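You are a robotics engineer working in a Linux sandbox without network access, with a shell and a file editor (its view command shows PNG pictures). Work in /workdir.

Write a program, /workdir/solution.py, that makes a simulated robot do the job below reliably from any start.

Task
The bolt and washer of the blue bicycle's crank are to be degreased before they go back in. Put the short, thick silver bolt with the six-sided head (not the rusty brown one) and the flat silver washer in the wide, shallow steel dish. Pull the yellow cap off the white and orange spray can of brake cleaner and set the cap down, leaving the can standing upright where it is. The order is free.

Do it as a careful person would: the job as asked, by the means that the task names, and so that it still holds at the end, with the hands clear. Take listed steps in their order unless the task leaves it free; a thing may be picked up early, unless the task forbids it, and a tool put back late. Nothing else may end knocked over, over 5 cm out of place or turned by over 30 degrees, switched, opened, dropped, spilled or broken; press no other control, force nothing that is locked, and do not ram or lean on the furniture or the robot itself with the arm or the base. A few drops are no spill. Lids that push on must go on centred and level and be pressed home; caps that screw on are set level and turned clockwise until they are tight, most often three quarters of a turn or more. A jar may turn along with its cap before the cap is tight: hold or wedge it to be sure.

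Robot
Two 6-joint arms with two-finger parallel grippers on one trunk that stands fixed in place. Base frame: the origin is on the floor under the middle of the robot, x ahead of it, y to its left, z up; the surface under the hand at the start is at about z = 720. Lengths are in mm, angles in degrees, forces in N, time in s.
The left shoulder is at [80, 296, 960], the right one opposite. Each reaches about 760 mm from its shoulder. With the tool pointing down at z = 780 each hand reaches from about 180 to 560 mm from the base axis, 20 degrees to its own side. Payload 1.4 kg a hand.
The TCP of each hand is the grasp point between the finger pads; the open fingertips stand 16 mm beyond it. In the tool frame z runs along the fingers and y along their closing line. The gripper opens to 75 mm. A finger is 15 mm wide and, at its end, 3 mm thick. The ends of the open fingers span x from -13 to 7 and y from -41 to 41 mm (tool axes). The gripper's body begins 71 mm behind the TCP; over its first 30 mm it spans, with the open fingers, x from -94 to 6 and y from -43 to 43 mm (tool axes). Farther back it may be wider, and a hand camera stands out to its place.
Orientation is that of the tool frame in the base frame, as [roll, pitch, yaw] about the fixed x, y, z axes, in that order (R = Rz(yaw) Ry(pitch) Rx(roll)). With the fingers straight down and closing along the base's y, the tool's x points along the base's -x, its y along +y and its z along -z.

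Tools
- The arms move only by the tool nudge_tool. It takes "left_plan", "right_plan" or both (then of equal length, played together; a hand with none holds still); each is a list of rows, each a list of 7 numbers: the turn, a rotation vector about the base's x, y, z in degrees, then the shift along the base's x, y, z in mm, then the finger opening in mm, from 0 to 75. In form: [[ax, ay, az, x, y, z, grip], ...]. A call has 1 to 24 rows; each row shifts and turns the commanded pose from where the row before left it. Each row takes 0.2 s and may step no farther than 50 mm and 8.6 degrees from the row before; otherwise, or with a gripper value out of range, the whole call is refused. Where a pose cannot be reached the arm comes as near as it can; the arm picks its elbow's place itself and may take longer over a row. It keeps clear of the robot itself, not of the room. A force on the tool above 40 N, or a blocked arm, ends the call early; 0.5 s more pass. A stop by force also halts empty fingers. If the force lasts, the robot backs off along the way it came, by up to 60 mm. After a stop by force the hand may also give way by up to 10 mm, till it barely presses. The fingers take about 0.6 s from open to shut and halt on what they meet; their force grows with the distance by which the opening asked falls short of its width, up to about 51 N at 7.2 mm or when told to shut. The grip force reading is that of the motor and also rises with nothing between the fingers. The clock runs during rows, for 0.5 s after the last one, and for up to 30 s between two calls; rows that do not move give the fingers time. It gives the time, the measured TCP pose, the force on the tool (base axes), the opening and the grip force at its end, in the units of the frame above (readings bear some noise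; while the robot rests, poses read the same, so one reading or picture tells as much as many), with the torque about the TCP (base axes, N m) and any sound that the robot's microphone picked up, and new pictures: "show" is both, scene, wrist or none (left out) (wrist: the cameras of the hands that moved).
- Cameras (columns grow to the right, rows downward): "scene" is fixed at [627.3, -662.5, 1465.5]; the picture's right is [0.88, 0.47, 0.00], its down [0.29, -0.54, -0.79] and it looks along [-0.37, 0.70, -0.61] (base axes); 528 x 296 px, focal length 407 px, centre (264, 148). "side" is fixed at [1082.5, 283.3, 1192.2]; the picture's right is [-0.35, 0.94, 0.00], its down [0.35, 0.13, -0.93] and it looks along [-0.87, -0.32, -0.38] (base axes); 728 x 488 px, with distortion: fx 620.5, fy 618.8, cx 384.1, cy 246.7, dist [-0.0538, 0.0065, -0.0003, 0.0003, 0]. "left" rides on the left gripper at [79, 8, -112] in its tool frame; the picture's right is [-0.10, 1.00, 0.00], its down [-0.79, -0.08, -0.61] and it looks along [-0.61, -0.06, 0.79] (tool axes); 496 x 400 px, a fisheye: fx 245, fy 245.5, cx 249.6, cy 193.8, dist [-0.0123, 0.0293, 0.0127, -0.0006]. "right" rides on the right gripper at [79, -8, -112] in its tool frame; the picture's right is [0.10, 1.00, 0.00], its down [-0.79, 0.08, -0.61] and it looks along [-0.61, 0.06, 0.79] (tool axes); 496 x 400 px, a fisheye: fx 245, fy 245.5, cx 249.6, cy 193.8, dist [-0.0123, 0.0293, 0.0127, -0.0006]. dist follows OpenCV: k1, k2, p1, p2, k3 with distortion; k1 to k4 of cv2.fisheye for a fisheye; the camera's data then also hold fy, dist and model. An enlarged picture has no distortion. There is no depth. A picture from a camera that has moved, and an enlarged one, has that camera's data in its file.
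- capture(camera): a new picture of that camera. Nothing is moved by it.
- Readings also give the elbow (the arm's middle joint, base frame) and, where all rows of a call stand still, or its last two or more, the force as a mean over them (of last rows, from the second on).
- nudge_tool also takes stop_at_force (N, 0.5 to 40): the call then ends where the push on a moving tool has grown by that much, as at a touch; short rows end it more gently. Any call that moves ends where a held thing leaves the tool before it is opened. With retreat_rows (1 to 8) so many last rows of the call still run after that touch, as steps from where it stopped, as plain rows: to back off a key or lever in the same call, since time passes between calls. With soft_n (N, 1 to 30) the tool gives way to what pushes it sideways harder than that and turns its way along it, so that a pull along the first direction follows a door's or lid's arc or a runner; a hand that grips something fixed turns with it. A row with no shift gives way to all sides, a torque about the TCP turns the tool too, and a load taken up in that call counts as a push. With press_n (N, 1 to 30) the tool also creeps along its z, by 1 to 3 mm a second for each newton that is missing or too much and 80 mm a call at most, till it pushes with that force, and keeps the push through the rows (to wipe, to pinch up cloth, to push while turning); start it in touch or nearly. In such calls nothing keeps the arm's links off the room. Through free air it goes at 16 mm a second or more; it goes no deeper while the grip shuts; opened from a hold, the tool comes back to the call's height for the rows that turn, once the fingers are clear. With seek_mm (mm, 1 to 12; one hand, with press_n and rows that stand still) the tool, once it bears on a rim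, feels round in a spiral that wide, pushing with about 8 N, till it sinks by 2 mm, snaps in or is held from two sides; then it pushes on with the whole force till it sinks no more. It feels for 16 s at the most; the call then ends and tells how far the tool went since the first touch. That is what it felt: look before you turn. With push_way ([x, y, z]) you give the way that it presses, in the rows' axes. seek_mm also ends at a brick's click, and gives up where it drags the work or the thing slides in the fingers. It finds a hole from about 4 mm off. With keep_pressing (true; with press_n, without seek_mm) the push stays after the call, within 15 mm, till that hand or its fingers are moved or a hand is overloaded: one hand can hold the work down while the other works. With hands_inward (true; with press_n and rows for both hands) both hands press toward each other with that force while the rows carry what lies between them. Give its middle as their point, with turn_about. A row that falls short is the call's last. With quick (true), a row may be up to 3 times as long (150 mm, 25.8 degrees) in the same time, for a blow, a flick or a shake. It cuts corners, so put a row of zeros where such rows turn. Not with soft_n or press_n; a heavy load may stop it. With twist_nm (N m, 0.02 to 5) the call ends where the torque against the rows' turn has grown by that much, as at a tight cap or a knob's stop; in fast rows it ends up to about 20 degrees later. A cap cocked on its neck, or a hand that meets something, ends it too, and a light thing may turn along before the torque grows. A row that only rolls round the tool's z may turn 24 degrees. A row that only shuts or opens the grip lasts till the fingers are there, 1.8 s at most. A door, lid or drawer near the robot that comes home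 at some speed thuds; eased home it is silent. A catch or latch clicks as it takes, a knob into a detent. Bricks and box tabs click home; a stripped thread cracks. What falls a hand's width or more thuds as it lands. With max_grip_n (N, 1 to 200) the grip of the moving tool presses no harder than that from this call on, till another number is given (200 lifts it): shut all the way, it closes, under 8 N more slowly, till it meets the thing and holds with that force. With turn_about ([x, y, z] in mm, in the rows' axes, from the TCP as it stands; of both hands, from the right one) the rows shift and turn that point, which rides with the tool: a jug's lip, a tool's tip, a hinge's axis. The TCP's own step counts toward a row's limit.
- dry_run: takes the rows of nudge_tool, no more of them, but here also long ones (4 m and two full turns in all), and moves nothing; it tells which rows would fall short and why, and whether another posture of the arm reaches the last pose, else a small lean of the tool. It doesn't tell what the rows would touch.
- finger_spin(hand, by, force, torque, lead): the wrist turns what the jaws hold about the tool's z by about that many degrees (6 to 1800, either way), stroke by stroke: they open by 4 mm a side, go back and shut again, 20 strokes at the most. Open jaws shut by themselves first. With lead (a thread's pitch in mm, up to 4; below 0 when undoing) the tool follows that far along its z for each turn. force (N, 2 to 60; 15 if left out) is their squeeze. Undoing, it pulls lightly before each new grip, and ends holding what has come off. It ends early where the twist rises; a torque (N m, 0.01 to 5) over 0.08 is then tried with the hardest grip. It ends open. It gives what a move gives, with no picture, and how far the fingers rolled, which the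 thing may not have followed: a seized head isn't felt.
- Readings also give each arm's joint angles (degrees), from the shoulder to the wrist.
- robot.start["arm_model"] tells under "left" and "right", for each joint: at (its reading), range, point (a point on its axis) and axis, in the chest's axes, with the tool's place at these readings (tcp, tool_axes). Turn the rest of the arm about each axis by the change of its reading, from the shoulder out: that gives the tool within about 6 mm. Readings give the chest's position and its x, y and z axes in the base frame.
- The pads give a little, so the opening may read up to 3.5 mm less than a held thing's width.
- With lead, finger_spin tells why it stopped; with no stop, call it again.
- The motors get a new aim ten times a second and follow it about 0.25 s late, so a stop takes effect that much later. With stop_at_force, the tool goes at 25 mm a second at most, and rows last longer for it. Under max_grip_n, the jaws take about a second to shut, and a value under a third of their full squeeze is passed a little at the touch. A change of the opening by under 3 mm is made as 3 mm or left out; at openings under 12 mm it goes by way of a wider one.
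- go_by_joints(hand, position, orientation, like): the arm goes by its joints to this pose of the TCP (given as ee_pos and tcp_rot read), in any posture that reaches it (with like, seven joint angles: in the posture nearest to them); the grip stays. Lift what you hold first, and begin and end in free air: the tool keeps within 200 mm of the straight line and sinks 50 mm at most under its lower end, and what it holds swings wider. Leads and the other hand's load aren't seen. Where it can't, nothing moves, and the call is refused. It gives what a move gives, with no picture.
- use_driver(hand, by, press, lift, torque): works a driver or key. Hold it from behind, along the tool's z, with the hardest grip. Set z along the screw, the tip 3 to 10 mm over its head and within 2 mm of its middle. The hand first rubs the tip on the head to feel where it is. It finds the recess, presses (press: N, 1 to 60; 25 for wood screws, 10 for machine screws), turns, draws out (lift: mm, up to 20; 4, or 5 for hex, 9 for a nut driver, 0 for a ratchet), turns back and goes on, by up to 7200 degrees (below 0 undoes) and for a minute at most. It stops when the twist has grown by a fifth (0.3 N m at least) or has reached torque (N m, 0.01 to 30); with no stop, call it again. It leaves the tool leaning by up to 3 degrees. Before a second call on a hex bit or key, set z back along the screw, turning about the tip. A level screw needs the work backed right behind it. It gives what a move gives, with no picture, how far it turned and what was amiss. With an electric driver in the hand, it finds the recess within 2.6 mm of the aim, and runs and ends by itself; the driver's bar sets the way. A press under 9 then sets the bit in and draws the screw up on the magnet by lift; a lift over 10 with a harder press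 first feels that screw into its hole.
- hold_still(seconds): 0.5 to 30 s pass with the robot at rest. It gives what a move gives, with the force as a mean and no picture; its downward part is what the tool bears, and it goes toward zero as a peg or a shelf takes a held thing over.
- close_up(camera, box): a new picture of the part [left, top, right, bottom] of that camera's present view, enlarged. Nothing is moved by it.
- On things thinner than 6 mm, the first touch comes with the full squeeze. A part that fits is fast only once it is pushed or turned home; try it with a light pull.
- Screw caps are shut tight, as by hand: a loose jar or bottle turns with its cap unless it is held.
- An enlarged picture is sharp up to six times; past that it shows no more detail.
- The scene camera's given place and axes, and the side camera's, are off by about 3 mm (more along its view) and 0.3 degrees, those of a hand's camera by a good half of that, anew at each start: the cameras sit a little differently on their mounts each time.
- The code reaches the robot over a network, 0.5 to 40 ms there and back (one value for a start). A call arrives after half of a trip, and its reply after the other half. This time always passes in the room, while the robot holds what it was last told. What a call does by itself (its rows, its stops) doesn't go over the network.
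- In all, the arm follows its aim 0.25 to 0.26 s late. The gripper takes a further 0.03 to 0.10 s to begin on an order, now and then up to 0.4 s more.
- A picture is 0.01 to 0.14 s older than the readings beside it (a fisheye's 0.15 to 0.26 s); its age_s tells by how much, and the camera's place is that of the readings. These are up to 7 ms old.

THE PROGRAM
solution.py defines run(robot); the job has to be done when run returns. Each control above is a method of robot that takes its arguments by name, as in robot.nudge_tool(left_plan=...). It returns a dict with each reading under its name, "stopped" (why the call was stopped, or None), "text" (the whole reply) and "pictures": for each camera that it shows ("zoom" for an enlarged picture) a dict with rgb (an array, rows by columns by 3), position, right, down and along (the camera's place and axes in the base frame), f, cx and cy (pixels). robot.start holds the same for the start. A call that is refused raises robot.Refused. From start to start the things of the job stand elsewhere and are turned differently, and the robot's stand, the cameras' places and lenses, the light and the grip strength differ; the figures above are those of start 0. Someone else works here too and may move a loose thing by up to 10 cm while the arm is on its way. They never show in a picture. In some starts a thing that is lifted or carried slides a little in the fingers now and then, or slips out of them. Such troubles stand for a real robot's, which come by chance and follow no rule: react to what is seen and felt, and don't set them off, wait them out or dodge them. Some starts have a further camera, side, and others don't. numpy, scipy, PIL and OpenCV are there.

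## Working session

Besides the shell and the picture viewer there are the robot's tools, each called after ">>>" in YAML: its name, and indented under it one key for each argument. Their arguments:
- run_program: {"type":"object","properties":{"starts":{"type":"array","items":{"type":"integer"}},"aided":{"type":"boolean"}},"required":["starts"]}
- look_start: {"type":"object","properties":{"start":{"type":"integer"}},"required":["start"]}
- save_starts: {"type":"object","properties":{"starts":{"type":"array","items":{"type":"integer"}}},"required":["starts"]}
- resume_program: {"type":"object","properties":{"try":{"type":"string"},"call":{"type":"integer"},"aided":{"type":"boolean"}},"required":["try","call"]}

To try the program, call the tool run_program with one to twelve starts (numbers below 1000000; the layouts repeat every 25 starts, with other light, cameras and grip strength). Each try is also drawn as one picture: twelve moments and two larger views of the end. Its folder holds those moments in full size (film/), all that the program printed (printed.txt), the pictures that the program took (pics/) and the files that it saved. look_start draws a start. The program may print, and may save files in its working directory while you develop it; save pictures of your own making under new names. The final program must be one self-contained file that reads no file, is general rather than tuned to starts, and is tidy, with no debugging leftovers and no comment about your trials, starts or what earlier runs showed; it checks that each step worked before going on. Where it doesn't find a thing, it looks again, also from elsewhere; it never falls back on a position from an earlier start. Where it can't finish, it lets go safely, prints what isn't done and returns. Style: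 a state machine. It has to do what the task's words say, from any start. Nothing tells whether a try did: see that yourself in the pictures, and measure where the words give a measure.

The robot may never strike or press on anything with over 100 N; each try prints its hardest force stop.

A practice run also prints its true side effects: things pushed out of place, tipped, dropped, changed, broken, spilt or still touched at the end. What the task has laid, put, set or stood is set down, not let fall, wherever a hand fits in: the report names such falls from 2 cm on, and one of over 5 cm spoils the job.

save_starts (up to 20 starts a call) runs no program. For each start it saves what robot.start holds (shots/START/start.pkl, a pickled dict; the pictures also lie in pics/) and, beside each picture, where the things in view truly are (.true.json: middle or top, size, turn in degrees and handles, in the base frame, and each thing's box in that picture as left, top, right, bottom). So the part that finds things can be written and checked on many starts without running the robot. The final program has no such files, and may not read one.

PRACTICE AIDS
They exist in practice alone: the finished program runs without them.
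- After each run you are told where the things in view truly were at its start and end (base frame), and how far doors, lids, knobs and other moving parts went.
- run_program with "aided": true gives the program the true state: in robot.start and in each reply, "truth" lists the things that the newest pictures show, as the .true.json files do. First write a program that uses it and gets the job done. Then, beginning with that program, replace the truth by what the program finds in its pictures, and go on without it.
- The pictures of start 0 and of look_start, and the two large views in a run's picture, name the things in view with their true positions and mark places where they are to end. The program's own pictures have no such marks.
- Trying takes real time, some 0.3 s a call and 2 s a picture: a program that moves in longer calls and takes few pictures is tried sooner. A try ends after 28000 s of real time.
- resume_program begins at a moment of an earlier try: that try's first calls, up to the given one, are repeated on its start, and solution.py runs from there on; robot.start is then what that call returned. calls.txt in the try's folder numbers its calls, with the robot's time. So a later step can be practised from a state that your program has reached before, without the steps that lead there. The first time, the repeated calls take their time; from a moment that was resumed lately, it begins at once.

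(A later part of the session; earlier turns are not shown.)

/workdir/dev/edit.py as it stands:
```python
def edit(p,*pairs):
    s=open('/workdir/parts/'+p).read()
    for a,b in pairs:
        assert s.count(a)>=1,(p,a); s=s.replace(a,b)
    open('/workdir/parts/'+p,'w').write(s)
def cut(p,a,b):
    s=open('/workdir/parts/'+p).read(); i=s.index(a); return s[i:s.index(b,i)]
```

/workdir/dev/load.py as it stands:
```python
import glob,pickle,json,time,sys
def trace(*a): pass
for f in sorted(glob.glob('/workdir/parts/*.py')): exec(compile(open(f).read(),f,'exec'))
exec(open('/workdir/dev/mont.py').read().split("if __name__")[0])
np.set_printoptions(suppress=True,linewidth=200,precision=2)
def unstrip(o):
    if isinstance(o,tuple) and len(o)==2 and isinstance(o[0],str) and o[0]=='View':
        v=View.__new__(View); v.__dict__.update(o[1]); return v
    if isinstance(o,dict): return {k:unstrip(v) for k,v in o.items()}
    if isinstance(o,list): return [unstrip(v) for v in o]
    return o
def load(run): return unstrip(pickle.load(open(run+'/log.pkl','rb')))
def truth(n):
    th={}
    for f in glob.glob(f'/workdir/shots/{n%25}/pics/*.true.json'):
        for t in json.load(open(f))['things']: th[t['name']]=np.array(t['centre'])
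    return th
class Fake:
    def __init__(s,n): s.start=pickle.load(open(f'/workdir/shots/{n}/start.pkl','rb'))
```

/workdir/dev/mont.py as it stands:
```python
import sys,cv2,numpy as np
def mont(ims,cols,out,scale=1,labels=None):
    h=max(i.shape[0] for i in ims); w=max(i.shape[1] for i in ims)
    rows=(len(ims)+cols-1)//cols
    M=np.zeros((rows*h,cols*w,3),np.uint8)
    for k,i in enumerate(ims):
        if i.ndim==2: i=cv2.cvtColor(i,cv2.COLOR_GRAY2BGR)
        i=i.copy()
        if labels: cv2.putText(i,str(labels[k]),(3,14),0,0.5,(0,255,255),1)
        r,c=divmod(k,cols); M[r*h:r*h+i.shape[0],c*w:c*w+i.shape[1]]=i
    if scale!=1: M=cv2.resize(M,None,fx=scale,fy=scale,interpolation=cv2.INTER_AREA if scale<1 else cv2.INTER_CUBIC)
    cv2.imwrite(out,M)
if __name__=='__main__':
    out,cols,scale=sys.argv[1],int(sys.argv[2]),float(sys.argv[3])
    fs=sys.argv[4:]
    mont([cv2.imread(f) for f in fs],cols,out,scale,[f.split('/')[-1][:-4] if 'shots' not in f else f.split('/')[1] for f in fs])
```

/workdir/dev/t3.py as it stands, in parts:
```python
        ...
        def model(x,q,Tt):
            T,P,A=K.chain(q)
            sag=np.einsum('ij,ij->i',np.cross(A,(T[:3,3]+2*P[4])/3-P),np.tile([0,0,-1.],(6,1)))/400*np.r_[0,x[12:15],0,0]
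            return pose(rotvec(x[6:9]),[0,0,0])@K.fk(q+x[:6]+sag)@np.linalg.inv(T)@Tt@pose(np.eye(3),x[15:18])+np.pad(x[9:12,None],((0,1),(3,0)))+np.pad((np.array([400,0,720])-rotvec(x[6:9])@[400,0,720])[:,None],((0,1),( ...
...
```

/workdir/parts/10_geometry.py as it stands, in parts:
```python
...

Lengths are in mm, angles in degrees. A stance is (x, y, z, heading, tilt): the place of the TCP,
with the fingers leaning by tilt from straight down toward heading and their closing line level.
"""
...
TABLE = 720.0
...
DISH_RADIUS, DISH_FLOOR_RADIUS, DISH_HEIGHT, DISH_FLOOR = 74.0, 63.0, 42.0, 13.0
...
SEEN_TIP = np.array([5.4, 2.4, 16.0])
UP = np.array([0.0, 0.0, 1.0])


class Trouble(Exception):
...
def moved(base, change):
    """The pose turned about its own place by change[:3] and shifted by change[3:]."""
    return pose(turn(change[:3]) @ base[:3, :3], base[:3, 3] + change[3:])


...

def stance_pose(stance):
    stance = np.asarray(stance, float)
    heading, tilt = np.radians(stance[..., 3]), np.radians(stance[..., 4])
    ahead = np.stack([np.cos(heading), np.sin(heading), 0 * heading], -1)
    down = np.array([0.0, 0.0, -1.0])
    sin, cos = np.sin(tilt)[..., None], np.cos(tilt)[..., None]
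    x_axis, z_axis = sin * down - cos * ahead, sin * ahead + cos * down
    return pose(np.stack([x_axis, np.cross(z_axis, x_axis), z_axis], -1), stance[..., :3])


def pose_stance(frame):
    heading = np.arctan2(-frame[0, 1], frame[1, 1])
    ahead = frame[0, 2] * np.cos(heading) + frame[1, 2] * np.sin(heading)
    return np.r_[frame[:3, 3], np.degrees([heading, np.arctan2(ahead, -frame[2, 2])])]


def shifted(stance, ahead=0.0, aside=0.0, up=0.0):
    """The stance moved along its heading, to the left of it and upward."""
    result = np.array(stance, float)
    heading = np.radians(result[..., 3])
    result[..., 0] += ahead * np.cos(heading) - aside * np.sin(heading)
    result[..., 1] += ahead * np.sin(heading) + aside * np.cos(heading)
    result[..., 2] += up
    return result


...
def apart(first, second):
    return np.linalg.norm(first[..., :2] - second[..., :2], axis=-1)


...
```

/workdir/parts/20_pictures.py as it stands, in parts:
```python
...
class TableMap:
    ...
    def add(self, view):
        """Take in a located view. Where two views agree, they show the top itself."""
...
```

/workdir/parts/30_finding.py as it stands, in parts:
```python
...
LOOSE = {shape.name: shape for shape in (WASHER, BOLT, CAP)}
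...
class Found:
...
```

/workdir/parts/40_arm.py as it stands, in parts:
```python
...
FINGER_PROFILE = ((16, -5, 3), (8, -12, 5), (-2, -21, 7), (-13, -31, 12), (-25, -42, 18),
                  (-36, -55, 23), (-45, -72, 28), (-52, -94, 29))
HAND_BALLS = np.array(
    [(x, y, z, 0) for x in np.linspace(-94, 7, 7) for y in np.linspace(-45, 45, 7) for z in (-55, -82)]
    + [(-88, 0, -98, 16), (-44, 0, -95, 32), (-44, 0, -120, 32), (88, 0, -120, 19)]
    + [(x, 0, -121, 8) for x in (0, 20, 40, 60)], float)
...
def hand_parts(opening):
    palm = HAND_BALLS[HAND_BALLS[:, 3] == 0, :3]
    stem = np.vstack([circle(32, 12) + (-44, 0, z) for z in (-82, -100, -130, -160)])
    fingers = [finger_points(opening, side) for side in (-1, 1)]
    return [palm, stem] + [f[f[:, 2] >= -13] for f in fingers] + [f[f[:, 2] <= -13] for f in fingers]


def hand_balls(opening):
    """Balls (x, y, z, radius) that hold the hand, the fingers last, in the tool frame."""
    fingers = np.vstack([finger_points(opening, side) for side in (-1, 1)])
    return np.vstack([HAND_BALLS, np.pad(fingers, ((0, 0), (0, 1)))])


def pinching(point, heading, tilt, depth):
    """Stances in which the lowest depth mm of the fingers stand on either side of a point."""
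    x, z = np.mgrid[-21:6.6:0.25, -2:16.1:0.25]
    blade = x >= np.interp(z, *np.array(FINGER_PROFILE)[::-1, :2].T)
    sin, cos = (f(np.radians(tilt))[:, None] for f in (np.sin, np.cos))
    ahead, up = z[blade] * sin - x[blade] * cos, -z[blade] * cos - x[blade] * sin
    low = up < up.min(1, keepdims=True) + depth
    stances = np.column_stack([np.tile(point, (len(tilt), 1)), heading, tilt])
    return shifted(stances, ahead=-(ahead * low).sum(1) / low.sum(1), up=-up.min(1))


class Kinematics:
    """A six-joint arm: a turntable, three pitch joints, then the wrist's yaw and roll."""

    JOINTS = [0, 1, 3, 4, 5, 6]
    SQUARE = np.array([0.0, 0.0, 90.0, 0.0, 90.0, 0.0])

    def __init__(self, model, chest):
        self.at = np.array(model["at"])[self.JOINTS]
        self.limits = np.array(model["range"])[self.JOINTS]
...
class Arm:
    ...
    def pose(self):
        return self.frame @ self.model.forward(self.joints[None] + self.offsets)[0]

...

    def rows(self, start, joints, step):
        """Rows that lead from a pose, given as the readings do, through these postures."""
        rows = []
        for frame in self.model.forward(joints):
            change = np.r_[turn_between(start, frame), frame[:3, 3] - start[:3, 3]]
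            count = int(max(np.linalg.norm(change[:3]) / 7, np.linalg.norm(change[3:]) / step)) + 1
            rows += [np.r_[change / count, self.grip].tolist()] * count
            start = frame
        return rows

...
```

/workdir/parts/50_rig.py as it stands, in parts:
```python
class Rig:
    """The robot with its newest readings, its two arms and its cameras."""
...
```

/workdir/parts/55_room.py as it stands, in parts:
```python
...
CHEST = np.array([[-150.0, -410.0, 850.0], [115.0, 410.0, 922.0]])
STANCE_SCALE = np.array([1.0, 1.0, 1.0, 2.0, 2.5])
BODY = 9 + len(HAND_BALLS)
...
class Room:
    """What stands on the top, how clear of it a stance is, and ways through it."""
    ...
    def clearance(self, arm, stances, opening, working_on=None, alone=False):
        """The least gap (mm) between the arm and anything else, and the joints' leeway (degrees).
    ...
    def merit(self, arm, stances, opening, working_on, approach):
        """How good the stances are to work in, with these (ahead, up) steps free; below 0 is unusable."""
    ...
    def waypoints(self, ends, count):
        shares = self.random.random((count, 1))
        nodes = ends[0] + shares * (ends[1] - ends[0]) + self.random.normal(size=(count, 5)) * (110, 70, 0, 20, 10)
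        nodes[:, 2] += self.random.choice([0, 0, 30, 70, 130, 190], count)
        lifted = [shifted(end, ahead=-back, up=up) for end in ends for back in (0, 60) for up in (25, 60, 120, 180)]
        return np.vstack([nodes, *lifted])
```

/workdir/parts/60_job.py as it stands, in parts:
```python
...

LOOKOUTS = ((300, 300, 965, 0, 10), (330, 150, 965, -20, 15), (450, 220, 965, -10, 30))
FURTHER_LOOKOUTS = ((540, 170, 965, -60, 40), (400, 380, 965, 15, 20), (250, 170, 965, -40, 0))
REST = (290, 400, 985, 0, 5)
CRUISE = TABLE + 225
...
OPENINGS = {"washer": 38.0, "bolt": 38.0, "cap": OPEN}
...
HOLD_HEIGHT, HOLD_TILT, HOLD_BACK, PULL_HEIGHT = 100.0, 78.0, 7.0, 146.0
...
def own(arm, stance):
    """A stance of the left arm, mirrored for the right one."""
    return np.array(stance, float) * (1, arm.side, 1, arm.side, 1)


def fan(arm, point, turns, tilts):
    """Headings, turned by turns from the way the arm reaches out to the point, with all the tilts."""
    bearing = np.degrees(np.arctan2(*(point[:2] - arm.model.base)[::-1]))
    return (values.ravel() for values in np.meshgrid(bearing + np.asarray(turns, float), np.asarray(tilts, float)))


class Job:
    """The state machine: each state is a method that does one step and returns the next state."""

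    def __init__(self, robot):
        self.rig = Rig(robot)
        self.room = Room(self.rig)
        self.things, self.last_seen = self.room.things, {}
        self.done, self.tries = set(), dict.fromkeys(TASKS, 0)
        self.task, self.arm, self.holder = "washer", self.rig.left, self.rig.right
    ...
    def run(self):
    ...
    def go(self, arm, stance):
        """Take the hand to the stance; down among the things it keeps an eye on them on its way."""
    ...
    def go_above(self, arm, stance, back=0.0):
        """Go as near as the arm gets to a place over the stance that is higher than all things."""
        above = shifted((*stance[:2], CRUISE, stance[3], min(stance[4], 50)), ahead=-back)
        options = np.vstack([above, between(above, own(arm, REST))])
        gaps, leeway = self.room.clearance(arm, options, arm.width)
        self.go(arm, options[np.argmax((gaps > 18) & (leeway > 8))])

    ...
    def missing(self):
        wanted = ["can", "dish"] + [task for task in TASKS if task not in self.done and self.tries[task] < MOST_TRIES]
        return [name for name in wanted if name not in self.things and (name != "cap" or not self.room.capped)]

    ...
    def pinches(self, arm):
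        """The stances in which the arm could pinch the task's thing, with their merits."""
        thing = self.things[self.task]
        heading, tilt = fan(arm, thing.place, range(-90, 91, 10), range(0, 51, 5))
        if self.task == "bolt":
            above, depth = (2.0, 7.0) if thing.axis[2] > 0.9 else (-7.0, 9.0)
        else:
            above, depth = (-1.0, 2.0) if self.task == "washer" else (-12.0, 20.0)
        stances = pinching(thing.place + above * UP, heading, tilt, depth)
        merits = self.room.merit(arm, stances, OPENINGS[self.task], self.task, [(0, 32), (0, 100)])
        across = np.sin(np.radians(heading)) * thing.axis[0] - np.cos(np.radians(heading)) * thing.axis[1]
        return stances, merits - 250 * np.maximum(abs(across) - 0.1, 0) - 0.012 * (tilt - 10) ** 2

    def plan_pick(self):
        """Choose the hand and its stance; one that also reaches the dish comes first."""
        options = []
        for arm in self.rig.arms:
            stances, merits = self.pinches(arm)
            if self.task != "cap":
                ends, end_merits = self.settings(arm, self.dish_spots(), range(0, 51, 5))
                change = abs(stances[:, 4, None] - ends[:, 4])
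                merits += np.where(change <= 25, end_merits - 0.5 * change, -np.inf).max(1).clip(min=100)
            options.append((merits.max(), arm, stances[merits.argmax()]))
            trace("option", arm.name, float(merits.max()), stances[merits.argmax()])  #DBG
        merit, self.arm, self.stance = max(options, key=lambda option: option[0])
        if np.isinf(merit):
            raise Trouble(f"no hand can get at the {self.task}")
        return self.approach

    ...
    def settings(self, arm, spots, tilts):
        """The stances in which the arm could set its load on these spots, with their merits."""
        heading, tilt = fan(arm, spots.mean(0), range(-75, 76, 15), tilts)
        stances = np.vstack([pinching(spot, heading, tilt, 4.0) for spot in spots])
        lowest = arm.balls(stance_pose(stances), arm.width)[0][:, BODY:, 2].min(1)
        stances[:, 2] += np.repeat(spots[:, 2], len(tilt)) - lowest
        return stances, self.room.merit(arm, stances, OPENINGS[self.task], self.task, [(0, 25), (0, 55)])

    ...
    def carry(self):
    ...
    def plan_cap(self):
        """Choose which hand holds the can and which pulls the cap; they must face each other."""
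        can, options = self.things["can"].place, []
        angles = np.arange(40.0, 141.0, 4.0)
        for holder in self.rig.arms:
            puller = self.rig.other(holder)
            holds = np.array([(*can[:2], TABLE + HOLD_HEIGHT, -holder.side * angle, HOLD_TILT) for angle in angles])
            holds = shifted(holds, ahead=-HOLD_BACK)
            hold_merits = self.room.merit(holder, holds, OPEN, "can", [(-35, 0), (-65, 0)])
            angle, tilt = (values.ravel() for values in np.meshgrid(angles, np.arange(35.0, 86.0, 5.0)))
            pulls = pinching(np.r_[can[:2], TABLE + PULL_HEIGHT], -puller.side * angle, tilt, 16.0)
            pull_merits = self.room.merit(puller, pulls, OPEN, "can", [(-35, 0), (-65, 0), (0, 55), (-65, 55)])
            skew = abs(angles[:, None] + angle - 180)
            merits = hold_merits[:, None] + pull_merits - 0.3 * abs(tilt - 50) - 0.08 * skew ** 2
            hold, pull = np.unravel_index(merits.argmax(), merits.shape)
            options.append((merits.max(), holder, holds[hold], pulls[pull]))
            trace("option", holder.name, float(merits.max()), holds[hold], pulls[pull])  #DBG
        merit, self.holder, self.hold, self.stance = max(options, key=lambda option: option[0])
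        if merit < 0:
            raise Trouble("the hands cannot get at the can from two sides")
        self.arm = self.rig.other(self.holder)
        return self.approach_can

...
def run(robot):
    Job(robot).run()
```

```bash
cd /workdir && cat > dev/kin.py <<'E'
# ideal-kinematics test of the planning: kin.py first last [shuffle seed]
exec(open('dev/load.py').read())
import io,contextlib
TR=[]
def trace(*a): TR.append(' '.join(str(x) for x in a))
def keep(*a,**k): pass
class Ideal:
    class Refused(Exception): pass
    def __init__(s,n,world):
        s.start=Fake(n).start; s.world=world; s.held={}; s.job=None; s.worst=(99,''); s.lee=(99,''); s.rows=0; s.high=0
        s.cmd={a:pose(Rotation.from_euler('xyz',s.start[a+'_tcp_rot'],degrees=True).as_matrix(),s.start[a+'_ee_pos']) for a in('left','right')}
        s.w={'left':75.,'right':75.}; s.act=dict(s.cmd)
    def nudge_tool(s,**k):
        out={'stopped':None}
        for a in('left','right'):
            rows=k.get(a+'_plan')
            if not rows: continue
            arm=getattr(s.job.rig,a); assert len(rows)<=24; frames=[]
            for r in rows:
                r=np.array(r); assert np.linalg.norm(r[:3])<8.6 and np.linalg.norm(r[3:6])<50; s.rows+=1
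                s.cmd[a]=moved(s.cmd[a],r[:6]); p=s.cmd[a].copy()
                pts=carry(p,np.vstack([hand_balls(s.w[a])[len(HAND_BALLS):,:3],arm.load[:,:3]]))
                fl=TABLE+(DISH_FLOOR if apart(p[:3,3],s.world['dish'])<63 else 0)
                p[2,3]+=max(0,fl-pts[:,2].min()); s.act[a]=p; frames.append(p)
                if r[6]>0:
                    s.w[a]=r[6]
                    if a in s.held:
                        n,off=s.held.pop(a)
                        if n!='can':
                            q=carry(p,off[None])[0]; s.world[n]=np.r_[q[:2],fl+LOOSE[n].lies[0][0]]
                elif a not in s.held:
                    n=min(s.world,key=lambda n:np.linalg.norm(s.world[n]-p[:3,3])+99*(n=='dish'))
                    s.w[a]={'washer':18,'bolt':13,'can':65,'cap':65}[n]; s.held[a]=(n,carry(np.linalg.inv(p),s.world[n][None])[0])
            g,l=s.job.room.clearance(arm,np.array([pose_stance(f) for f in frames]),s.w[a],'can' if s.job.now in('hold_can','grip_cap','pull_cap','release_can') else s.job.task if s.job.now in ('pinch','set_down','approach') else None)
            s.worst=min(s.worst,(round(g.min(),1),s.job.now+' '+a)); s.lee=min(s.lee,(round(l.min(),1),s.job.now+' '+a))
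            if len(arm.load) and s.job.task!='cap': s.high=max(s.high,max(f[2,3] for f in frames)-TABLE)
            out.update({a+'_ee_pos':p[:3,3],a+'_tcp_rot':Rotation.from_matrix(p[:3,:3]).as_euler('xyz',degrees=True),a+'_gripper_width':s.w[a]})
        return out
class Bare:
    def roughness(s,p,r): return np.where((p[...,0]>270+r)&(p[...,0]<560-r),.1,.6)
class T(Job):
    def calibrate(s):
        s.rig.map=Bare(); s.rig.look=lambda arm:type('V',(),{'located':True}); s.rig.left.sightings=[1]; return s.survey
    def survey(s):
        for a in s.rig.arms: s.go(a,own(a,LOOKOUTS[0]))
        for n in s.missing(): s.things[n]=Found(s.rig.robot.world[n].copy(),AX.get(n,UP),1.)
        return s.choose
    def watch(s,arm): pass
    def sight(s,v,r):
        s.things[s.task]=Found(s.rig.robot.world[s.task].copy(),AX.get(s.task,UP),1.); return s.things[s.task]
    def check_can(s):
        s.go_above(s.arm,s.arm.stance,back=60); s.done.add('cap'); return s.choose
def follow(views,shape,place,reach,rise=0): return Found(place,UP,1.),1
_tr=trace
def trace(*a):
    if a[0]=='STATE': J.now=a[1]
    _tr(*a)
if __name__=='__main__':
  for n in range(int(sys.argv[1]),int(sys.argv[2])):
    t=truth(n); AX={}
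    W={'can':np.r_[t['brake cleaner can'][:2],808],'dish':np.r_[t['parts dish'][:2],762],'washer':np.r_[t['22 mm washer'][:2],721],'bolt':np.r_[t['crank bolt'][:2],735]}
    note=''
    if len(sys.argv)>3:
        rng=np.random.default_rng(int(sys.argv[3])*100+n); k=sys.argv[4] if len(sys.argv)>4 else rng.choice(list(W))
        while True:
            a=rng.uniform(0,6.28); q=W[k]+rng.uniform(50,100)*np.array([np.cos(a),np.sin(a),0])
            if all(apart(q,W[o])>Room.RADII[k]+Room.RADII[o]+15 for o in W if o!=k) and q[0]>230+Room.RADII[k]: break
        W[k]=q; note='%s->%s'%(k,q[:2].round())
        if k=='bolt': a=rng.uniform(0,6.28); AX['bolt']=np.array([.93*np.cos(a),.93*np.sin(a),.36]); q[2]=729.3
    W['cap']=W['can']+(0,0,65)
    R=Ideal(n,W); J=R.job=T(R); TR.clear(); t0=time.time(); b=io.StringIO()
    with contextlib.redirect_stdout(b): J.run()
    print(n,note,'done',len(J.done),'tries',list(J.tries.values()),'gap',R.worst,'lee',R.lee,'high %.0f rows %d %.0fs'%(R.high,R.rows,time.time()-t0),'|'.join(b.getvalue().splitlines()[:3]),flush=True)
    open('/tmp/kin_%d.txt'%n,'w').write('\n'.join(l for l in TR if not l.startswith('creep')))
E
(OMP_NUM_THREADS=1 python3 dev/kin.py 0 13 > /tmp/k1.txt 2>&1 & OMP_NUM_THREADS=1 python3 dev/kin.py 13 25 > /tmp/k2.txt 2>&1; wait); cat /tmp/k1.txt /tmp/k2.txt | sed 's/np.float64//g' | cut -c1-260
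```

```text
0  done 3 tries [1, 1, 1] gap ((-7.9), 'release_can right') lee ((9.2), 'approach_can left') high 117 rows 547 5s 
1  done 3 tries [1, 1, 1] gap ((-7.7), 'pull_cap left') lee ((4.7), 'survey left') high 118 rows 539 5s 
2  done 3 tries [1, 1, 1] gap ((-6.5), 'release_can left') lee ((8.1), 'approach_can right') high 114 rows 568 5s 
3  done 3 tries [1, 1, 1] gap ((-7.7), 'release_can right') lee ((9.6), 'approach left') high 114 rows 552 4s 
4  done 3 tries [1, 1, 1] gap ((-8.1), 'pull_cap right') lee ((5.5), 'survey left') high 109 rows 524 4s 
5  done 3 tries [1, 1, 1] gap ((-16.3), 'grip_cap left') lee ((3.0), 'survey left') high 118 rows 527 3s 
6  done 3 tries [1, 1, 1] gap ((-3.5), 'release_can right') lee ((10.2), 'approach left') high 117 rows 526 4s 
7  done 3 tries [1, 1, 1] gap ((-15.8), 'grip_cap left') lee ((4.1), 'hold_can right') high 113 rows 556 3s 
8  done 3 tries [1, 1, 1] gap ((-7.0), 'pull_cap right') lee ((8.5), 'approach left') high 114 rows 505 4s 
9  done 3 tries [1, 1, 1] gap ((-3.4), 'release_can left') lee ((9.0), 'survey left') high 115 rows 535 4s 
10  done 2 tries [1, 7, 1] gap ((-8.8), 'pull_cap left') lee ((10.4), 'survey left') high 93 rows 647 4s plan_pick: no hand can get at the bolt|plan_pick: no hand can get at the bolt|plan_pick: no hand can get at the bolt
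11  done 3 tries [1, 1, 1] gap ((-10.7), 'release_can left') lee ((6.4), 'survey right') high 116 rows 540 3s 
12  done 3 tries [1, 1, 1] gap ((-13.1), 'pull_cap right') lee ((5.5), 'survey left') high 113 rows 554 3s 
13  done 3 tries [1, 1, 1] gap ((-11.3), 'pull_cap left') lee ((8.1), 'approach left') high 119 rows 517 4s 
14  done 3 tries [1, 1, 1] gap ((-6.1), 'pull_cap right') lee ((8.4), 'approach_can right') high 115 rows 526 4s 
15  done 3 tries [1, 1, 1] gap ((-11.2), 'release_can left') lee ((4.0), 'survey left') high 113 rows 567 5s 
16  done 3 tries [1, 1, 1] gap ((-8.9), 'release_can right') lee ((7.6), 'survey left') high 115 rows 534 4s 
17  done 3 tries [1, 1, 1] gap ((-10.9), 'pull_cap right') lee ((9.5), 'approach left') high 115 rows 517 4s 
18  done 3 tries [1, 1, 1] gap ((-8.5), 'pull_cap right') lee ((8.5), 'survey left') high 118 rows 522 5s 
19  done 3 tries [1, 1, 1] gap ((-7.1), 'pull_cap right') lee ((4.3), 'survey right') high 110 rows 545 4s 
20  done 3 tries [1, 1, 1] gap ((-11.0), 'pull_cap right') lee ((7.9), 'survey left') high 115 rows 532 4s 
21  done 3 tries [1, 1, 1] gap ((-7.3), 'pull_cap left') lee ((10.5), 'approach left') high 115 rows 517 4s 
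22  done 3 tries [1, 1, 1] gap ((-7.8), 'pull_cap left') lee ((9.0), 'approach_can right') high 114 rows 526 3s 
23  done 3 tries [1, 2, 1] gap ((-6.8), 'pull_cap left') lee ((10.0), 'survey left') high 110 rows 689 4s 
24  done 3 tries [1, 1, 1] gap ((-6.5), 'pull_cap right') lee ((10.5), 'survey left') high 115 rows 559 4s 
```

```bash
cd /workdir && cat > dev/t18.py <<'E'
exec(open('dev/load.py').read())
for n in range(25):
    t=truth(n); print(n,*[t[k][:2] for k in('brake cleaner can','crank bolt','22 mm washer','parts dish')], 'bolt-can %.0f washer-can %.0f dish-can %.0f'%tuple(apart(t[k],t['brake cleaner can']) for k in('crank bolt','22 mm washer','parts dish')))
E
python3 dev/t18.py; grep option /tmp/kin_5.txt /tmp/kin_7.txt /tmp/kin_10.txt | cut -c1-200 | head -24
```

```text
0 [448. 107.] [431. -80.] [327.  11.] [476. 260.] bolt-can 188 washer-can 154 dish-can 156
1 [489. -81.] [ 336. -286.] [296. 190.] [479. 221.] bolt-can 256 washer-can 333 dish-can 302
2 [ 416. -100.] [ 359. -163.] [415.  37.] [378. 261.] bolt-can 85 washer-can 137 dish-can 363
3 [486.  63.] [ 489. -175.] [288.   2.] [436. 224.] bolt-can 238 washer-can 207 dish-can 169
4 [523.  36.] [ 379. -169.] [309.  74.] [465. 194.] bolt-can 251 washer-can 217 dish-can 168
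5 [674. -36.] [ 458. -184.] [579.  36.] [482. 191.] bolt-can 262 washer-can 119 dish-can 297
6 [477. -28.] [ 393. -171.] [371. 121.] [535. 141.] bolt-can 166 washer-can 183 dish-can 179
7 [666. -16.] [ 559. -217.] [389.  15.] [471. 198.] bolt-can 228 washer-can 279 dish-can 290
8 [451.  -9.] [581. -46.] [404. 141.] [529. 179.] bolt-can 135 washer-can 157 dish-can 204
9 [419. -14.] [ 362. -147.] [241. 158.] [405. 339.] bolt-can 145 washer-can 248 dish-can 353
10 [ 479. -102.] [ 560. -112.] [435.  70.] [512. 266.] bolt-can 82 washer-can 178 dish-can 369
11 [557. -55.] [ 421. -242.] [470. 162.] [526. 300.] bolt-can 231 washer-can 234 dish-can 356
12 [614.  28.] [ 536. -292.] [396.  20.] [440. 258.] bolt-can 329 washer-can 218 dish-can 288
13 [592. -17.] [483. -62.] [437.  67.] [430. 242.] bolt-can 118 washer-can 176 dish-can 305
14 [487. -12.] [ 406. -145.] [298. 117.] [333. 293.] bolt-can 156 washer-can 229 dish-can 342
15 [ 502. -123.] [ 433. -260.] [282. 104.] [426. 252.] bolt-can 153 washer-can 316 dish-can 383
16 [512.  63.] [ 367. -114.] [240. 152.] [391. 223.] bolt-can 229 washer-can 286 dish-can 201
17 [531.  94.] [ 373. -102.] [298. 190.] [398. 294.] bolt-can 252 washer-can 252 dish-can 240
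18 [535.  37.] [444. -46.] [366.  93.] [472. 275.] bolt-can 123 washer-can 178 dish-can 246
19 [459. -43.] [ 368. -225.] [562.  56.] [538. 224.] bolt-can 203 washer-can 143 dish-can 278
20 [546.  83.] [ 476. -116.] [256. 164.] [469. 306.] bolt-can 211 washer-can 301 dish-can 236
21 [488. -57.] [ 385. -118.] [352.  -5.] [383. 126.] bolt-can 120 washer-can 146 dish-can 211
22 [484. -73.] [ 330. -110.] [386.  61.] [398. 254.] bolt-can 158 washer-can 166 dish-can 338
23 [447. -82.] [ 463. -279.] [455. 143.] [429. 279.] bolt-can 198 washer-can 225 dish-can 361
24 [409. -80.] [ 318. -249.] [347.  35.] [356. 268.] bolt-can 192 washer-can 131 dish-can 352
/tmp/kin_5.txt:option left 322.5191016777323 [575.96  36.93 737.11 -16.96  30.  ]
/tmp/kin_5.txt:option right 304.03809705584814 [574.33  32.98 736.43  32.93  40.  ]
/tmp/kin_5.txt:option left 307.37833041465933 [ 454.1  -179.26  753.43  -50.57   40.  ]
/tmp/kin_5.txt:option right 290.8755402596955 [ 453.32 -185.36  754.11   16.27   30.  ]
/tmp/kin_5.txt:option left 200.49926923543913 [671.84 -29.34 820.   -72.    78.  ] [672.8  -42.79 873.87  80.    85.  ]
/tmp/kin_5.txt:option right 201.26128143537923 [672.31 -42.79 820.    76.    78.  ] [672.33 -29.31 873.87 -76.    85.  ]
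/tmp/kin_7.txt:option left 329.950255652759 [388.84  15.14 736.89 -40.89  10.  ]
/tmp/kin_7.txt:option right 306.69233245965427 [386.71  12.81 737.11  43.76  30.  ]
/tmp/kin_7.txt:option left -inf [ 559.56 -216.46  753.   -136.01    0.  ]
/tmp/kin_7.txt:option right 297.2926235632925 [ 554.2  -217.8   754.11    9.45   30.  ]
/tmp/kin_7.txt:option left 222.04770241658753 [664.31  -9.21 820.   -76.    78.  ] [664.8  -22.79 873.87  80.    85.  ]
/tmp/kin_7.txt:option right 226.4222433089842 [664.78 -22.89 820.    80.    78.  ] [664.8   -9.21 873.87 -80.    85.  ]
/tmp/kin_10.txt:option left 329.9858498794247 [434.82  70.11 736.89 -31.52  10.  ]
/tmp/kin_10.txt:option right 263.79963555119775 [434.29  69.3  737.26  44.62  20.  ]
/tmp/kin_10.txt:option left -inf [ 560.49 -111.4   753.   -129.49    0.  ]
/tmp/kin_10.txt:option right -inf [ 559.73 -111.27  753.    -69.39    0.  ]
/tmp/kin_10.txt:option left -inf [ 560.49 -111.4   753.   -129.49    0.  ]
/tmp/kin_10.txt:option right -inf [ 559.73 -111.27  753.    -69.39    0.  ]
/tmp/kin_10.txt:option left -inf [ 560.49 -111.4   753.   -129.49    0.  ]
/tmp/kin_10.txt:option right -inf [ 559.73 -111.27  753.    -69.39    0.  ]
/tmp/kin_10.txt:option left -inf [ 560.49 -111.4   753.   -129.49    0.  ]
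/tmp/kin_10.txt:option right -inf [ 559.73 -111.27  753.    -69.39    0.  ]
/tmp/kin_10.txt:option left -inf [ 560.49 -111.4   753.   -129.49    0.  ]
/tmp/kin_10.txt:option right -inf [ 559.73 -111.27  753.    -69.39    0.  ]
```

```bash
cd /workdir && cat > dev/t19.py <<'E'
exec(open('dev/load.py').read())
rig=Rig(Fake(10)); room=Room(rig)
room.things.update(can=Found(np.array([479,-102,808.]),UP,1),dish=Found(np.array([512,266,762.]),UP,1))
a=rig.right; P=np.array([560,-112,737.])
T=np.arange(0,76,10.)
for up in (0,32,100):
  print('up',up,'tilts',T)
  for h in range(-20,141,10):
    st=shifted(pinching(P,np.full(len(T),float(h)),T,7.),up=up)
    g,l=room.clearance(a,st,38,'bolt',alone=True)
    print(h,' '.join('%4.0f/%-4.0f'%x for x in zip(g,l)))
E
python3 dev/t19.py
```

```text
up 0 tilts [ 0. 10. 20. 30. 40. 50. 60. 70.]
-20  -31/-16   -23/0     -22/17    -22/33    -30/48    -45/53    -44/45    -47/39  
-10  -42/-18   -37/0     -37/19    -37/38    -36/55    -54/60    -56/55    -61/35  
0  -39/-20   -31/0     -31/21    -31/41    -32/60    -51/68    -52/48    -55/28  
10  -26/-21   -17/0     -17/22    -17/43    -28/63    -40/64    -39/44    -41/24  
20  -12/-21    -3/0      -3/22    -12/44    -24/64    -28/63    -28/42    -40/23  
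30    3/-21     8/0      -6/22    -19/43    -29/64    -29/64    -29/44    -40/24  
40   16/-20     3/0     -10/21    -18/42    -18/61    -21/67    -21/47    -40/28  
50    9/-19    -1/0      -9/20    -11/38    -13/56    -13/61    -13/54    -40/34  
60    3/-17    -2/0      -6/17     -5/34     -6/49     -6/53    -13/46    -40/40  
70    0/-14    -1/0      -1/15     -1/28     -1/40     -1/47    -13/38    -40/30  
80    1/-11     1/0       1/11      1/21      1/30      1/38    -13/32    -40/23  
90    0/-8      0/0       0/8       0/14      0/18      0/22    -13/24    -40/18  
100   -2/-4     -3/0      -3/4      -3/6      -3/6      -1/5     -13/1     -40/-6  
110   -8/-1     -8/0      -8/-0     -8/-2     -8/-6      1/-12   -13/-20   -40/-31 
120  -15/3     -15/0     -15/-4    -16/-10    -9/-18     7/-27   -13/-38   -40/-50 
130  -24/7     -25/0     -24/-8    -21/-17    -5/-28    14/-40   -13/-52   -40/-65 
140  -29/3     -29/-1    -31/-11   -15/-24     3/-37    15/-51   -13/-64   -40/-77 
up 32 tilts [ 0. 10. 20. 30. 40. 50. 60. 70.]
-20  -10/-18   -17/-1    -18/15    -22/32    -22/47    -33/53    -44/45    -47/39  
-10  -10/-20   -24/-1    -21/18    -23/36    -26/54    -35/60    -51/55    -61/40  
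0  -10/-21   -22/-1    -18/19    -23/40    -26/59    -34/69    -49/53    -55/33  
10  -10/-22   -12/-1    -17/20    -17/42    -21/62    -33/68    -39/49    -41/29  
20   -7/-23    -3/-1     -3/21    -11/43    -22/64    -28/67    -28/48    -27/27  
30    4/-22     8/-1     -6/20    -19/42    -29/63    -29/68    -29/49    -29/29  
40   16/-21     3/-1    -10/19    -18/40    -18/60    -21/70    -21/52    -21/32  
50    9/-20    -1/-1     -9/18    -11/37    -13/55    -13/61    -13/56    -12/39  
60    3/-18    -2/-1     -6/16     -5/32     -6/48     -6/53     -6/46     -8/40  
70    0/-16    -1/-1     -1/13     -1/26     -1/39     -1/47     -1/38     -8/30  
80    1/-13     1/-1      1/10      1/20      1/29      1/37      1/32     -8/23  
90    0/-9      0/-1      0/6       0/12      0/17      0/21      4/23     -8/18  
100   -2/-6     -3/-1     -3/2      -3/4      -3/5      -1/4       9/1      -8/-5  
110   -8/-2     -8/-1     -8/-2     -8/-4     -8/-7      1/-12    17/-20    -8/-30 
120  -15/2     -15/-1    -15/-6    -16/-12    -9/-19     7/-27    19/-37    -8/-49 
130  -24/5     -25/-2    -24/-10   -18/-19    -5/-29    14/-40    19/-52    -8/-63 
140  -29/3     -29/-2    -29/-13   -15/-25     3/-38    22/-51    19/-64    -8/-76 
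up 100 tilts [ 0. 10. 20. 30. 40. 50. 60. 70.]
-20   39/-24    30/-8     19/8       9/25     -0/41     -7/53    -12/45    -25/39  
-10   42/-26    32/-8     21/11     11/29      2/48     -5/60    -10/55    -26/50  
0   41/-27    32/-8     21/12     10/33      2/53     -5/69    -10/63    -25/45  
10   37/-28    28/-8     18/13      7/35     -1/56     -8/71    -13/60    -22/41  
20   32/-28    24/-8     14/14      3/36     -5/57    -13/70    -18/59    -20/40  
30   24/-28    16/-8      6/13     -1/35     -8/56    -16/70    -24/60    -27/41  
40   17/-27     8/-8     -0/12     -6/33    -13/53    -17/70    -21/62    -21/44  
50   10/-26     2/-8     -2/11     -6/30    -11/48    -11/61    -12/56    -12/50  
60    5/-24     1/-8     -2/9      -5/25     -4/42     -4/53     -4/46     -3/40  
70    2/-22     1/-8      0/6       0/19      2/33      1/46      5/38      5/30  
80    3/-19     4/-8      4/3       6/13      7/23      8/32     11/32     13/23  
90    2/-16     5/-8      7/-1      8/5      10/11     13/16     15/20     18/18  
100    2/-12     3/-8      5/-5      8/-2     11/-1     15/-1     20/-4     24/-9  
110   -2/-9      1/-8      4/-9      7/-10    12/-13    19/-17    25/-23    25/-31 
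120   -7/-5     -1/-8      3/-13     8/-18    16/-24    24/-31    26/-40    26/-49 
130   -7/-3     -2/-8      4/-16    12/-25    20/-34    29/-44    28/-54    28/-63 
140   -7/2       1/-8      9/-19    17/-31    26/-43    31/-54    31/-65    30/-75 
```

```bash
cd /workdir && cat > /tmp/e.py <<'E'
exec(open('dev/edit.py').read())
edit('10_geometry.py',
(cut('10_geometry.py','def stance_pose','def shifted'),'''def stance_pose(stance):
    stance = np.asarray(stance, float)
    rotation = Rotation.from_euler("ZXY", stance[..., [3, 5, 4]] * (1, 1, -1), degrees=True)
    return pose(rotation.as_matrix() @ FINGERS_DOWN, stance[..., :3])


def pose_stance(frame):
    heading, lean, tilt = Rotation.from_matrix(frame[:3, :3] @ FINGERS_DOWN).as_euler("ZXY", degrees=True)
    return np.r_[frame[:3, 3], heading, -tilt, lean]


'''),
('UP = np.array([0.0, 0.0, 1.0])\n','UP = np.array([0.0, 0.0, 1.0])\nFINGERS_DOWN = np.diag([-1.0, 1.0, -1.0])\n'),
('''A stance is (x, y, z, heading, tilt): the place of the TCP,
with the fingers leaning by tilt from straight down toward heading and their closing line level.''',
'''A stance is (x, y, z, heading, tilt, lean): the place of the
TCP, with the fingers raised by tilt from straight down toward heading, and leaning to its side.'''))
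edit('40_arm.py',
(cut('40_arm.py','def pinching','class Kinematics'),'''def pinching(point, angles, depth):
    """Stances with these angles in which the lowest depth mm of the fingers flank a point."""
    x, z = np.mgrid[-21:6.6:0.25, -2:16.1:0.25]
    blade = x >= np.interp(z, *np.array(FINGER_PROFILE)[::-1, :2].T)
    tilts, index = np.unique(np.radians(angles[:, 1]), return_inverse=True)
    sin, cos = np.sin(tilts)[:, None], np.cos(tilts)[:, None]
    ahead, up = z[blade] * sin - x[blade] * cos, -z[blade] * cos - x[blade] * sin
    low = up < up.min(1, keepdims=True) + depth
    ahead, up, lean = ((ahead * low).sum(1) / low.sum(1))[index], up.min(1)[index], np.radians(angles[:, 2])
    stances = np.column_stack([np.tile(point, (len(angles), 1)), angles])
    return shifted(stances, ahead=-ahead, aside=up * np.sin(lean), up=-up * np.cos(lean))


'''))
edit('55_room.py',
('np.array([1.0, 1.0, 1.0, 2.0, 2.5])','np.array([1.0, 1.0, 1.0, 2.0, 2.5, 2.5])'),
('size=(count, 5)) * (110, 70, 0, 20, 10)','size=(count, 6)) * (110, 70, 0, 20, 10, 0)'))
edit('60_job.py',
('((300, 300, 965, 0, 10), (330, 150, 965, -20, 15), (450, 220, 965, -10, 30))','((300, 300, 965, 0, 10, 0), (330, 150, 965, -20, 15, 0), (450, 220, 965, -10, 30, 0))'),
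('((540, 170, 965, -60, 40), (400, 380, 965, 15, 20), (250, 170, 965, -40, 0))','((540, 170, 965, -60, 40, 0), (400, 380, 965, 15, 20, 0), (250, 170, 965, -40, 0, 0))'),
('(290, 400, 985, 0, 5)','(290, 400, 985, 0, 5, 0)'),
('(1, arm.side, 1, arm.side, 1)','(1, arm.side, 1, arm.side, 1, arm.side)'),
(cut('60_job.py','def fan','class Job'),'''def fan(arm, point, turns, tilts, leans=(0,)):
    """All these angles of a stance; turns count from the way in which the arm reaches out to the point."""
    bearing = np.degrees(np.arctan2(*(point[:2] - arm.model.base)[::-1]))
    return np.array(list(itertools.product(turns, tilts, leans)), float) + (bearing, 0, 0)


'''),
('min(stance[4], 50)), ahead','min(stance[4], 50), stance[5]), ahead'),
(cut('60_job.py','        heading, tilt = fan(arm, thing.place','    def plan_pick'),'''        leans = (0, -10, 10, -20, 20) if self.task == "bolt" else (0,)
        angles = fan(arm, thing.place, range(-90, 91, 10), range(0, 51, 5), leans)
        if self.task == "bolt":
            above, depth = (2.0, 7.0) if thing.axis[2] > 0.9 else (-7.0, 9.0)
        else:
            above, depth = (-1.0, 2.0) if self.task == "washer" else (-12.0, 20.0)
        stances = pinching(thing.place + above * UP, angles, depth)
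        stances[:, 2] += np.maximum(TABLE - arm.lowest(stances, OPENINGS[self.task]), 0) * (angles[:, 2] != 0)
        merits = self.room.merit(arm, stances, OPENINGS[self.task], self.task, [(0, 32), (0, 100)])
        askew = np.maximum(abs(stance_pose(stances)[:, :2, 1] @ thing.axis[:2]) - 0.1, 0)
        return stances, merits - 250 * askew - 0.012 * (angles[:, 1] - 10) ** 2 - abs(angles[:, 2])

'''),
(cut('60_job.py','        heading, tilt = fan(arm, spots.mean(0)','        return stances, self.room.merit(arm, stances, OPENINGS'),'''        angles = fan(arm, spots.mean(0), range(-75, 76, 15), tilts)
        stances = np.vstack([pinching(spot, angles, 4.0) for spot in spots])
        stances[:, 2] += np.repeat(spots[:, 2], len(angles)) - arm.lowest(stances, arm.width)
'''),
('-holder.side * angle, HOLD_TILT) for','-holder.side * angle, HOLD_TILT, 0) for'),
('''            pulls = pinching(np.r_[can[:2], TABLE + PULL_HEIGHT], -puller.side * angle, tilt, 16.0)
''','''            pulls = np.column_stack([-puller.side * angle, tilt, 0 * tilt])
            pulls = pinching(np.r_[can[:2], TABLE + PULL_HEIGHT], pulls, 16.0)
'''))
edit('40_arm.py',('''    def rows(self, start''','''    def lowest(self, stances, opening):
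        """The height of the lowest point of the fingers and their load in these stances."""
        points = np.vstack([hand_balls(opening)[len(HAND_BALLS):], self.load])[:, :3]
        return carry(stance_pose(stances), points)[..., 2].min(1)

    def rows(self, start'''))
E
python3 /tmp/e.py; python3 dev/kin.py 10 11| sed 's/np.float64//g'; grep "option\|destin" /tmp/kin_10.txt
cat > dev/t20.py <<'E'
exec(open('dev/load.py').read())
from scipy.spatial import cKDTree
def dense(opening):
    P=[]
    for part in hand_parts(opening):
        w=np.random.default_rng(0).dirichlet(np.ones(3)*.3,6000); i=np.random.default_rng(1).integers(len(part),size=(6000,3))
        P.append((part[i]*w[...,None]).sum(1))
    return np.vstack(P)
for hh,ph,pt in((90,90,50),(76,76,85),(80,80,85),(80,80,60),(76,76,60),(72,72,85),(90,90,85),(70,90,85),(90,70,85)):
  out=[]
  for HH,PH in((100,146),(100,150),(96,150)):
    h=shifted(np.array([0,0,HH,hh,78,0.]),ahead=-7); p=pinching(np.array([0,0,PH]),np.array([[-ph,pt,0.]]),16.)[0]
    A=carry(stance_pose(h),dense(65)); B=carry(stance_pose(p),dense(75))
    d,i=cKDTree(A).query(B); k=d.argmin(); out.append('%.1f at %s'%(d[k],B[k].round()))
  print(hh,ph,pt,out)
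E
python3 dev/t20.py
```

```text
option left 329.9858498794247 [434.82  70.11 736.89 -31.52  10.  ]
option right 263.79963555119775 [434.29  69.3  737.26  44.62  20.  ]
destination [494.62 266.1  749.97  -4.3   10.  ]
option left -inf [ 560.49 -111.4   753.   -129.49    0.  ]
option right -inf [ 559.73 -111.27  753.    -69.39    0.  ]
option left -inf [ 560.49 -111.4   753.   -129.49    0.  ]
option right -inf [ 559.73 -111.27  753.    -69.39    0.  ]
option left -inf [ 560.49 -111.4   753.   -129.49    0.  ]
option right -inf [ 559.73 -111.27  753.    -69.39    0.  ]
option left -inf [ 560.49 -111.4   753.   -129.49    0.  ]
option right -inf [ 559.73 -111.27  753.    -69.39    0.  ]
option left -inf [ 560.49 -111.4   753.   -129.49    0.  ]
option right -inf [ 559.73 -111.27  753.    -69.39    0.  ]
option left -inf [ 560.49 -111.4   753.   -129.49    0.  ]
option right -inf [ 559.73 -111.27  753.    -69.39    0.  ]
option left -inf [ 560.49 -111.4   753.   -129.49    0.  ]
option right -inf [ 559.73 -111.27  753.    -69.39    0.  ]
option left 293.9911943358112 [478.76 -95.   820.   -88.    78.  ] [ 479.21 -108.    881.26   92.     50.  ]
option right 289.43721875760934 [ 477.31 -108.79  820.     76.     78.  ] [ 480.14  -95.53  879.63 -100.     60.  ]
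destination [ 433.43 -221.39  754.41   11.92   45.  ]
90 90 50 ['13.4 at [ 40.  -9. 155.]', '14.9 at [-38.  -9. 159.]', '16.2 at [-40.  -9. 159.]']
76 76 85 ['0.1 at [-38. -16. 147.]', '0.1 at [-37. -15. 150.]', '0.3 at [-37. -17. 150.]']
80 80 85 ['1.4 at [-37. -15. 146.]', '2.8 at [-38. -15. 150.]', '3.7 at [-39. -15. 150.]']
80 80 60 ['3.2 at [-39. -11. 146.]', '4.5 at [-39. -14. 156.]', '5.6 at [-39. -12. 152.]']
76 76 60 ['0.4 at [-38. -17. 152.]', '0.6 at [-38. -16. 154.]', '2.6 at [-38. -14. 151.]']
72 72 85 ['0.2 at [-40. -12. 146.]', '0.4 at [-39. -14. 152.]', '0.9 at [-39. -13. 150.]']
90 90 85 ['9.7 at [-37.  -8. 146.]', '11.7 at [-39.  -8. 150.]', '13.4 at [-39.  -8. 150.]']
70 90 85 ['1.4 at [-39.  -8. 146.]', '2.8 at [-40.  -8. 150.]', '3.7 at [-41.  -8. 150.]']
90 70 85 ['1.4 at [-34. -21. 146.]', '2.8 at [-35. -22. 150.]', '3.7 at [-35. -21. 150.]']Traceback (most recent call last):
  File "/workdir/dev/kin.py", line 72, in <module>
    with contextlib.redirect_stdout(b): J.run()
                                        ~~~~~^^
  File "/workdir/parts/60_job.py", line 43, in run
    state = (state if step < MOST_STEPS else self.finish)()
  File "/workdir/parts/60_job.py", line 420, in hold_can
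    self.stance[:3] += self.grip_can(self.holder, self.hold)
                       ~~~~~~~~~~~~~^^^^^^^^^^^^^^^^^^^^^^^^
  File "/workdir/parts/60_job.py", line 410, in grip_can
    goal = stance + np.r_[found.place - place, 0, 0]
           ~~~~~~~^~~~~~~~~~~~~~~~~~~~~~~~~~~~~~~~~~
ValueError: operands could not be broadcast together with shapes (6,) (5,) 
```

```bash
cd /workdir && python3 - <<'E'
exec(open('dev/edit.py').read())
edit('60_job.py',('np.r_[found.place - place, 0, 0]','np.r_[found.place - place, 0, 0, 0]'))
E
python3 dev/kin.py 10 11| sed 's/np.float64//g'; grep "option\|destin" /tmp/kin_10.txt
cat > dev/t20.py <<'E'
exec(open('dev/load.py').read())
from scipy.spatial import cKDTree
def dense(opening):
    P=[]; F=np.array(FINGER_PROFILE)[::-1]
    for z in np.arange(-52,16.1,1):
        lx,th=np.interp(z,F[:,0],F[:,1]),np.interp(z,F[:,0],F[:,2])
        for s in(-1,1): P+=[(x,s*(opening/2+y),z) for x in np.arange(lx,7.1,1) for y in np.linspace(0,th,6)]
    return np.array(P)
D1,D2=dense(65),dense(75)
for hh,ph,pt in((90,90,50),(76,76,85),(80,80,85),(80,80,60),(76,76,60),(72,72,85)):
  out=[]
  for HH,PH,HB in((100,146,7),(100,152,7),(103,153,7),(103,153,10)):
    h=shifted(np.array([0,0,HH,hh,78,0.]),ahead=-HB); p=pinching(np.array([0,0,PH]),np.array([[-ph,pt,0.]]),16.)[0]
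    A=carry(stance_pose(h),D1); B=carry(stance_pose(p),D2)
    d,i=cKDTree(A).query(B); k=d.argmin(); out.append('%.1f'%(d[k]))
  print(hh,ph,pt,out)
# clutter near the can
import glob
for n in range(25):
    T={}
    for f in glob.glob(f'/workdir/shots/{n}/pics/*.true.json'):
        for t in json.load(open(f))['things']: T[(t['name'],tuple(t['centre']))]=t
    can=truth(n)['brake cleaner can']; o=[]
    for (name,c),t in T.items():
        d=np.array(c)-can
        if name not in('brake cleaner can','lid','parts dish','crank bolt','22 mm washer') and -130<d[0]<70 and 60<abs(d[1])<290: o.append('%s %s h%.0f'%(name,d[:2].round(),2*(c[2]-720)))
    if o: print(n,can[:2],o)
E
python3 dev/t20.py
```

```text
10  done 3 tries [1, 2, 1] gap ((-8.5), 'pull_cap left') lee ((9.0), 'approach right') high 110 rows 705 4s 
option left 329.9858498794247 [434.82  70.11 736.89 -31.52  10.     0.  ]
option right 263.79963555119775 [434.29  69.3  737.26  44.62  20.     0.  ]
destination [494.62 266.1  749.97  -4.3   10.     0.  ]
option left -inf [ 560.49 -111.4   753.   -129.49    0.      0.  ]
option right 223.77329629244036 [ 558.41 -118.26  753.1    10.61   15.     20.  ]
destination [338.63  18.54 754.47  46.81  15.     0.  ]
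option left 329.61347633087087 [339.07  21.96 754.14 -44.89  15.     0.  ]
option right 264.99961653259123 [339.67  18.53 753.89  48.72  10.     0.  ]
destination [526.   266.14 767.14  -4.13  15.     0.  ]
option left 293.9911943358112 [478.76 -95.   820.   -88.    78.     0.  ] [ 479.21 -108.    881.26   92.     50.      0.  ]
option right 289.43721875760934 [ 477.31 -108.79  820.     76.     78.      0.  ] [ 480.14  -95.53  879.63 -100.     60.      0.  ]
destination [ 433.43 -221.39  754.41   11.92   45.      0.  ]
90 90 50 ['15.7', '18.6', '17.6', '20.2']
76 76 85 ['0.1', '0.7', '0.3', '1.1']
80 80 85 ['0.9', '3.5', '2.7', '5.1']
80 80 60 ['4.0', '7.2', '6.2', '8.7']
76 76 60 ['0.3', '2.9', '2.0', '4.6']
72 72 85 ['0.2', '0.2', '0.1', '1.0']
```

```bash
cd /workdir && python3 - <<'E'
import re
s=open('dev/t20.py').read()
s=s.replace("for HH,PH,HB in((100,146,7),(100,152,7),(103,153,7),(103,153,10)):","for HH,PH,HB,PB in((100,154,8,2),(100,156,9,2),(98,156,9,3),(100,158,9,3)):").replace("16.)[0]\n","16.)[0]; p=shifted(p,ahead=-PB)\n").replace("-130<d[0]<70 and 60<abs(d[1])<290","-150<d[0]<80 and 40<abs(d[1])<300")
open('dev/t20.py','w').write(s)
E
python3 dev/t20.py; python3 -c "
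import json,glob
for f in glob.glob('/workdir/shots/7/pics/*.true.json'): print(f,[(t['name'],t['centre']) for t in json.load(open(f))['things']])"
```

```text
90 90 50 ['22.2', '24.0', '25.8', '25.8']
76 76 85 ['2.6', '4.4', '6.2', '6.2']
80 80 85 ['6.8', '8.6', '10.4', '10.4']
80 80 60 ['10.6', '12.5', '14.0', '14.0']
76 76 60 ['6.4', '7.9', '9.3', '9.3']
72 72 85 ['1.6', '2.9', '3.8', '3.8']
/workdir/shots/7/pics/000_side.true.json [('crank bolt', [559.0, -217.0, 732.0]), ('parts dish', [471.0, 198.0, 741.0]), ('22 mm washer', [389.0, 15.0, 721.0]), ('brake cleaner can', [666.0, -16.0, 801.0]), ('open tin', [380.0, -540.0, 757.0]), ('pedal', [463.0, -691.0, 730.0]), ('pedal platform', [460.0, -704.0, 730.0]), ('lid', [666.0, -16.0, 873.0])]
/workdir/shots/7/pics/000_scene.true.json [('crank bolt', [559.0, -217.0, 732.0]), ('parts dish', [471.0, 198.0, 741.0]), ('22 mm washer', [389.0, 15.0, 721.0]), ('brake cleaner can', [666.0, -16.0, 801.0]), ('open tin', [380.0, -540.0, 757.0]), ('pedal', [463.0, -691.0, 730.0]), ('pedal platform', [460.0, -704.0, 730.0]), ('lid', [666.0, -16.0, 873.0])]
/workdir/shots/7/pics/000_right.true.json [('crank bolt', [559.0, -217.0, 732.0]), ('parts dish', [471.0, 198.0, 741.0]), ('22 mm washer', [389.0, 15.0, 721.0]), ('brake cleaner can', [666.0, -16.0, 801.0]), ('open tin', [380.0, -540.0, 757.0]), ('pedal', [463.0, -691.0, 730.0]), ('pedal platform', [460.0, -704.0, 730.0]), ('lid', [666.0, -16.0, 873.0])]
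/workdir/shots/7/pics/000_left.true.json [('crank bolt', [559.0, -217.0, 732.0]), ('parts dish', [471.0, 198.0, 741.0]), ('22 mm washer', [389.0, 15.0, 721.0]), ('brake cleaner can', [666.0, -16.0, 801.0]), ('open tin', [380.0, -540.0, 757.0]), ('pedal', [463.0, -691.0, 730.0]), ('pedal platform', [460.0, -704.0, 730.0]), ('lid', [666.0, -16.0, 873.0])]
```

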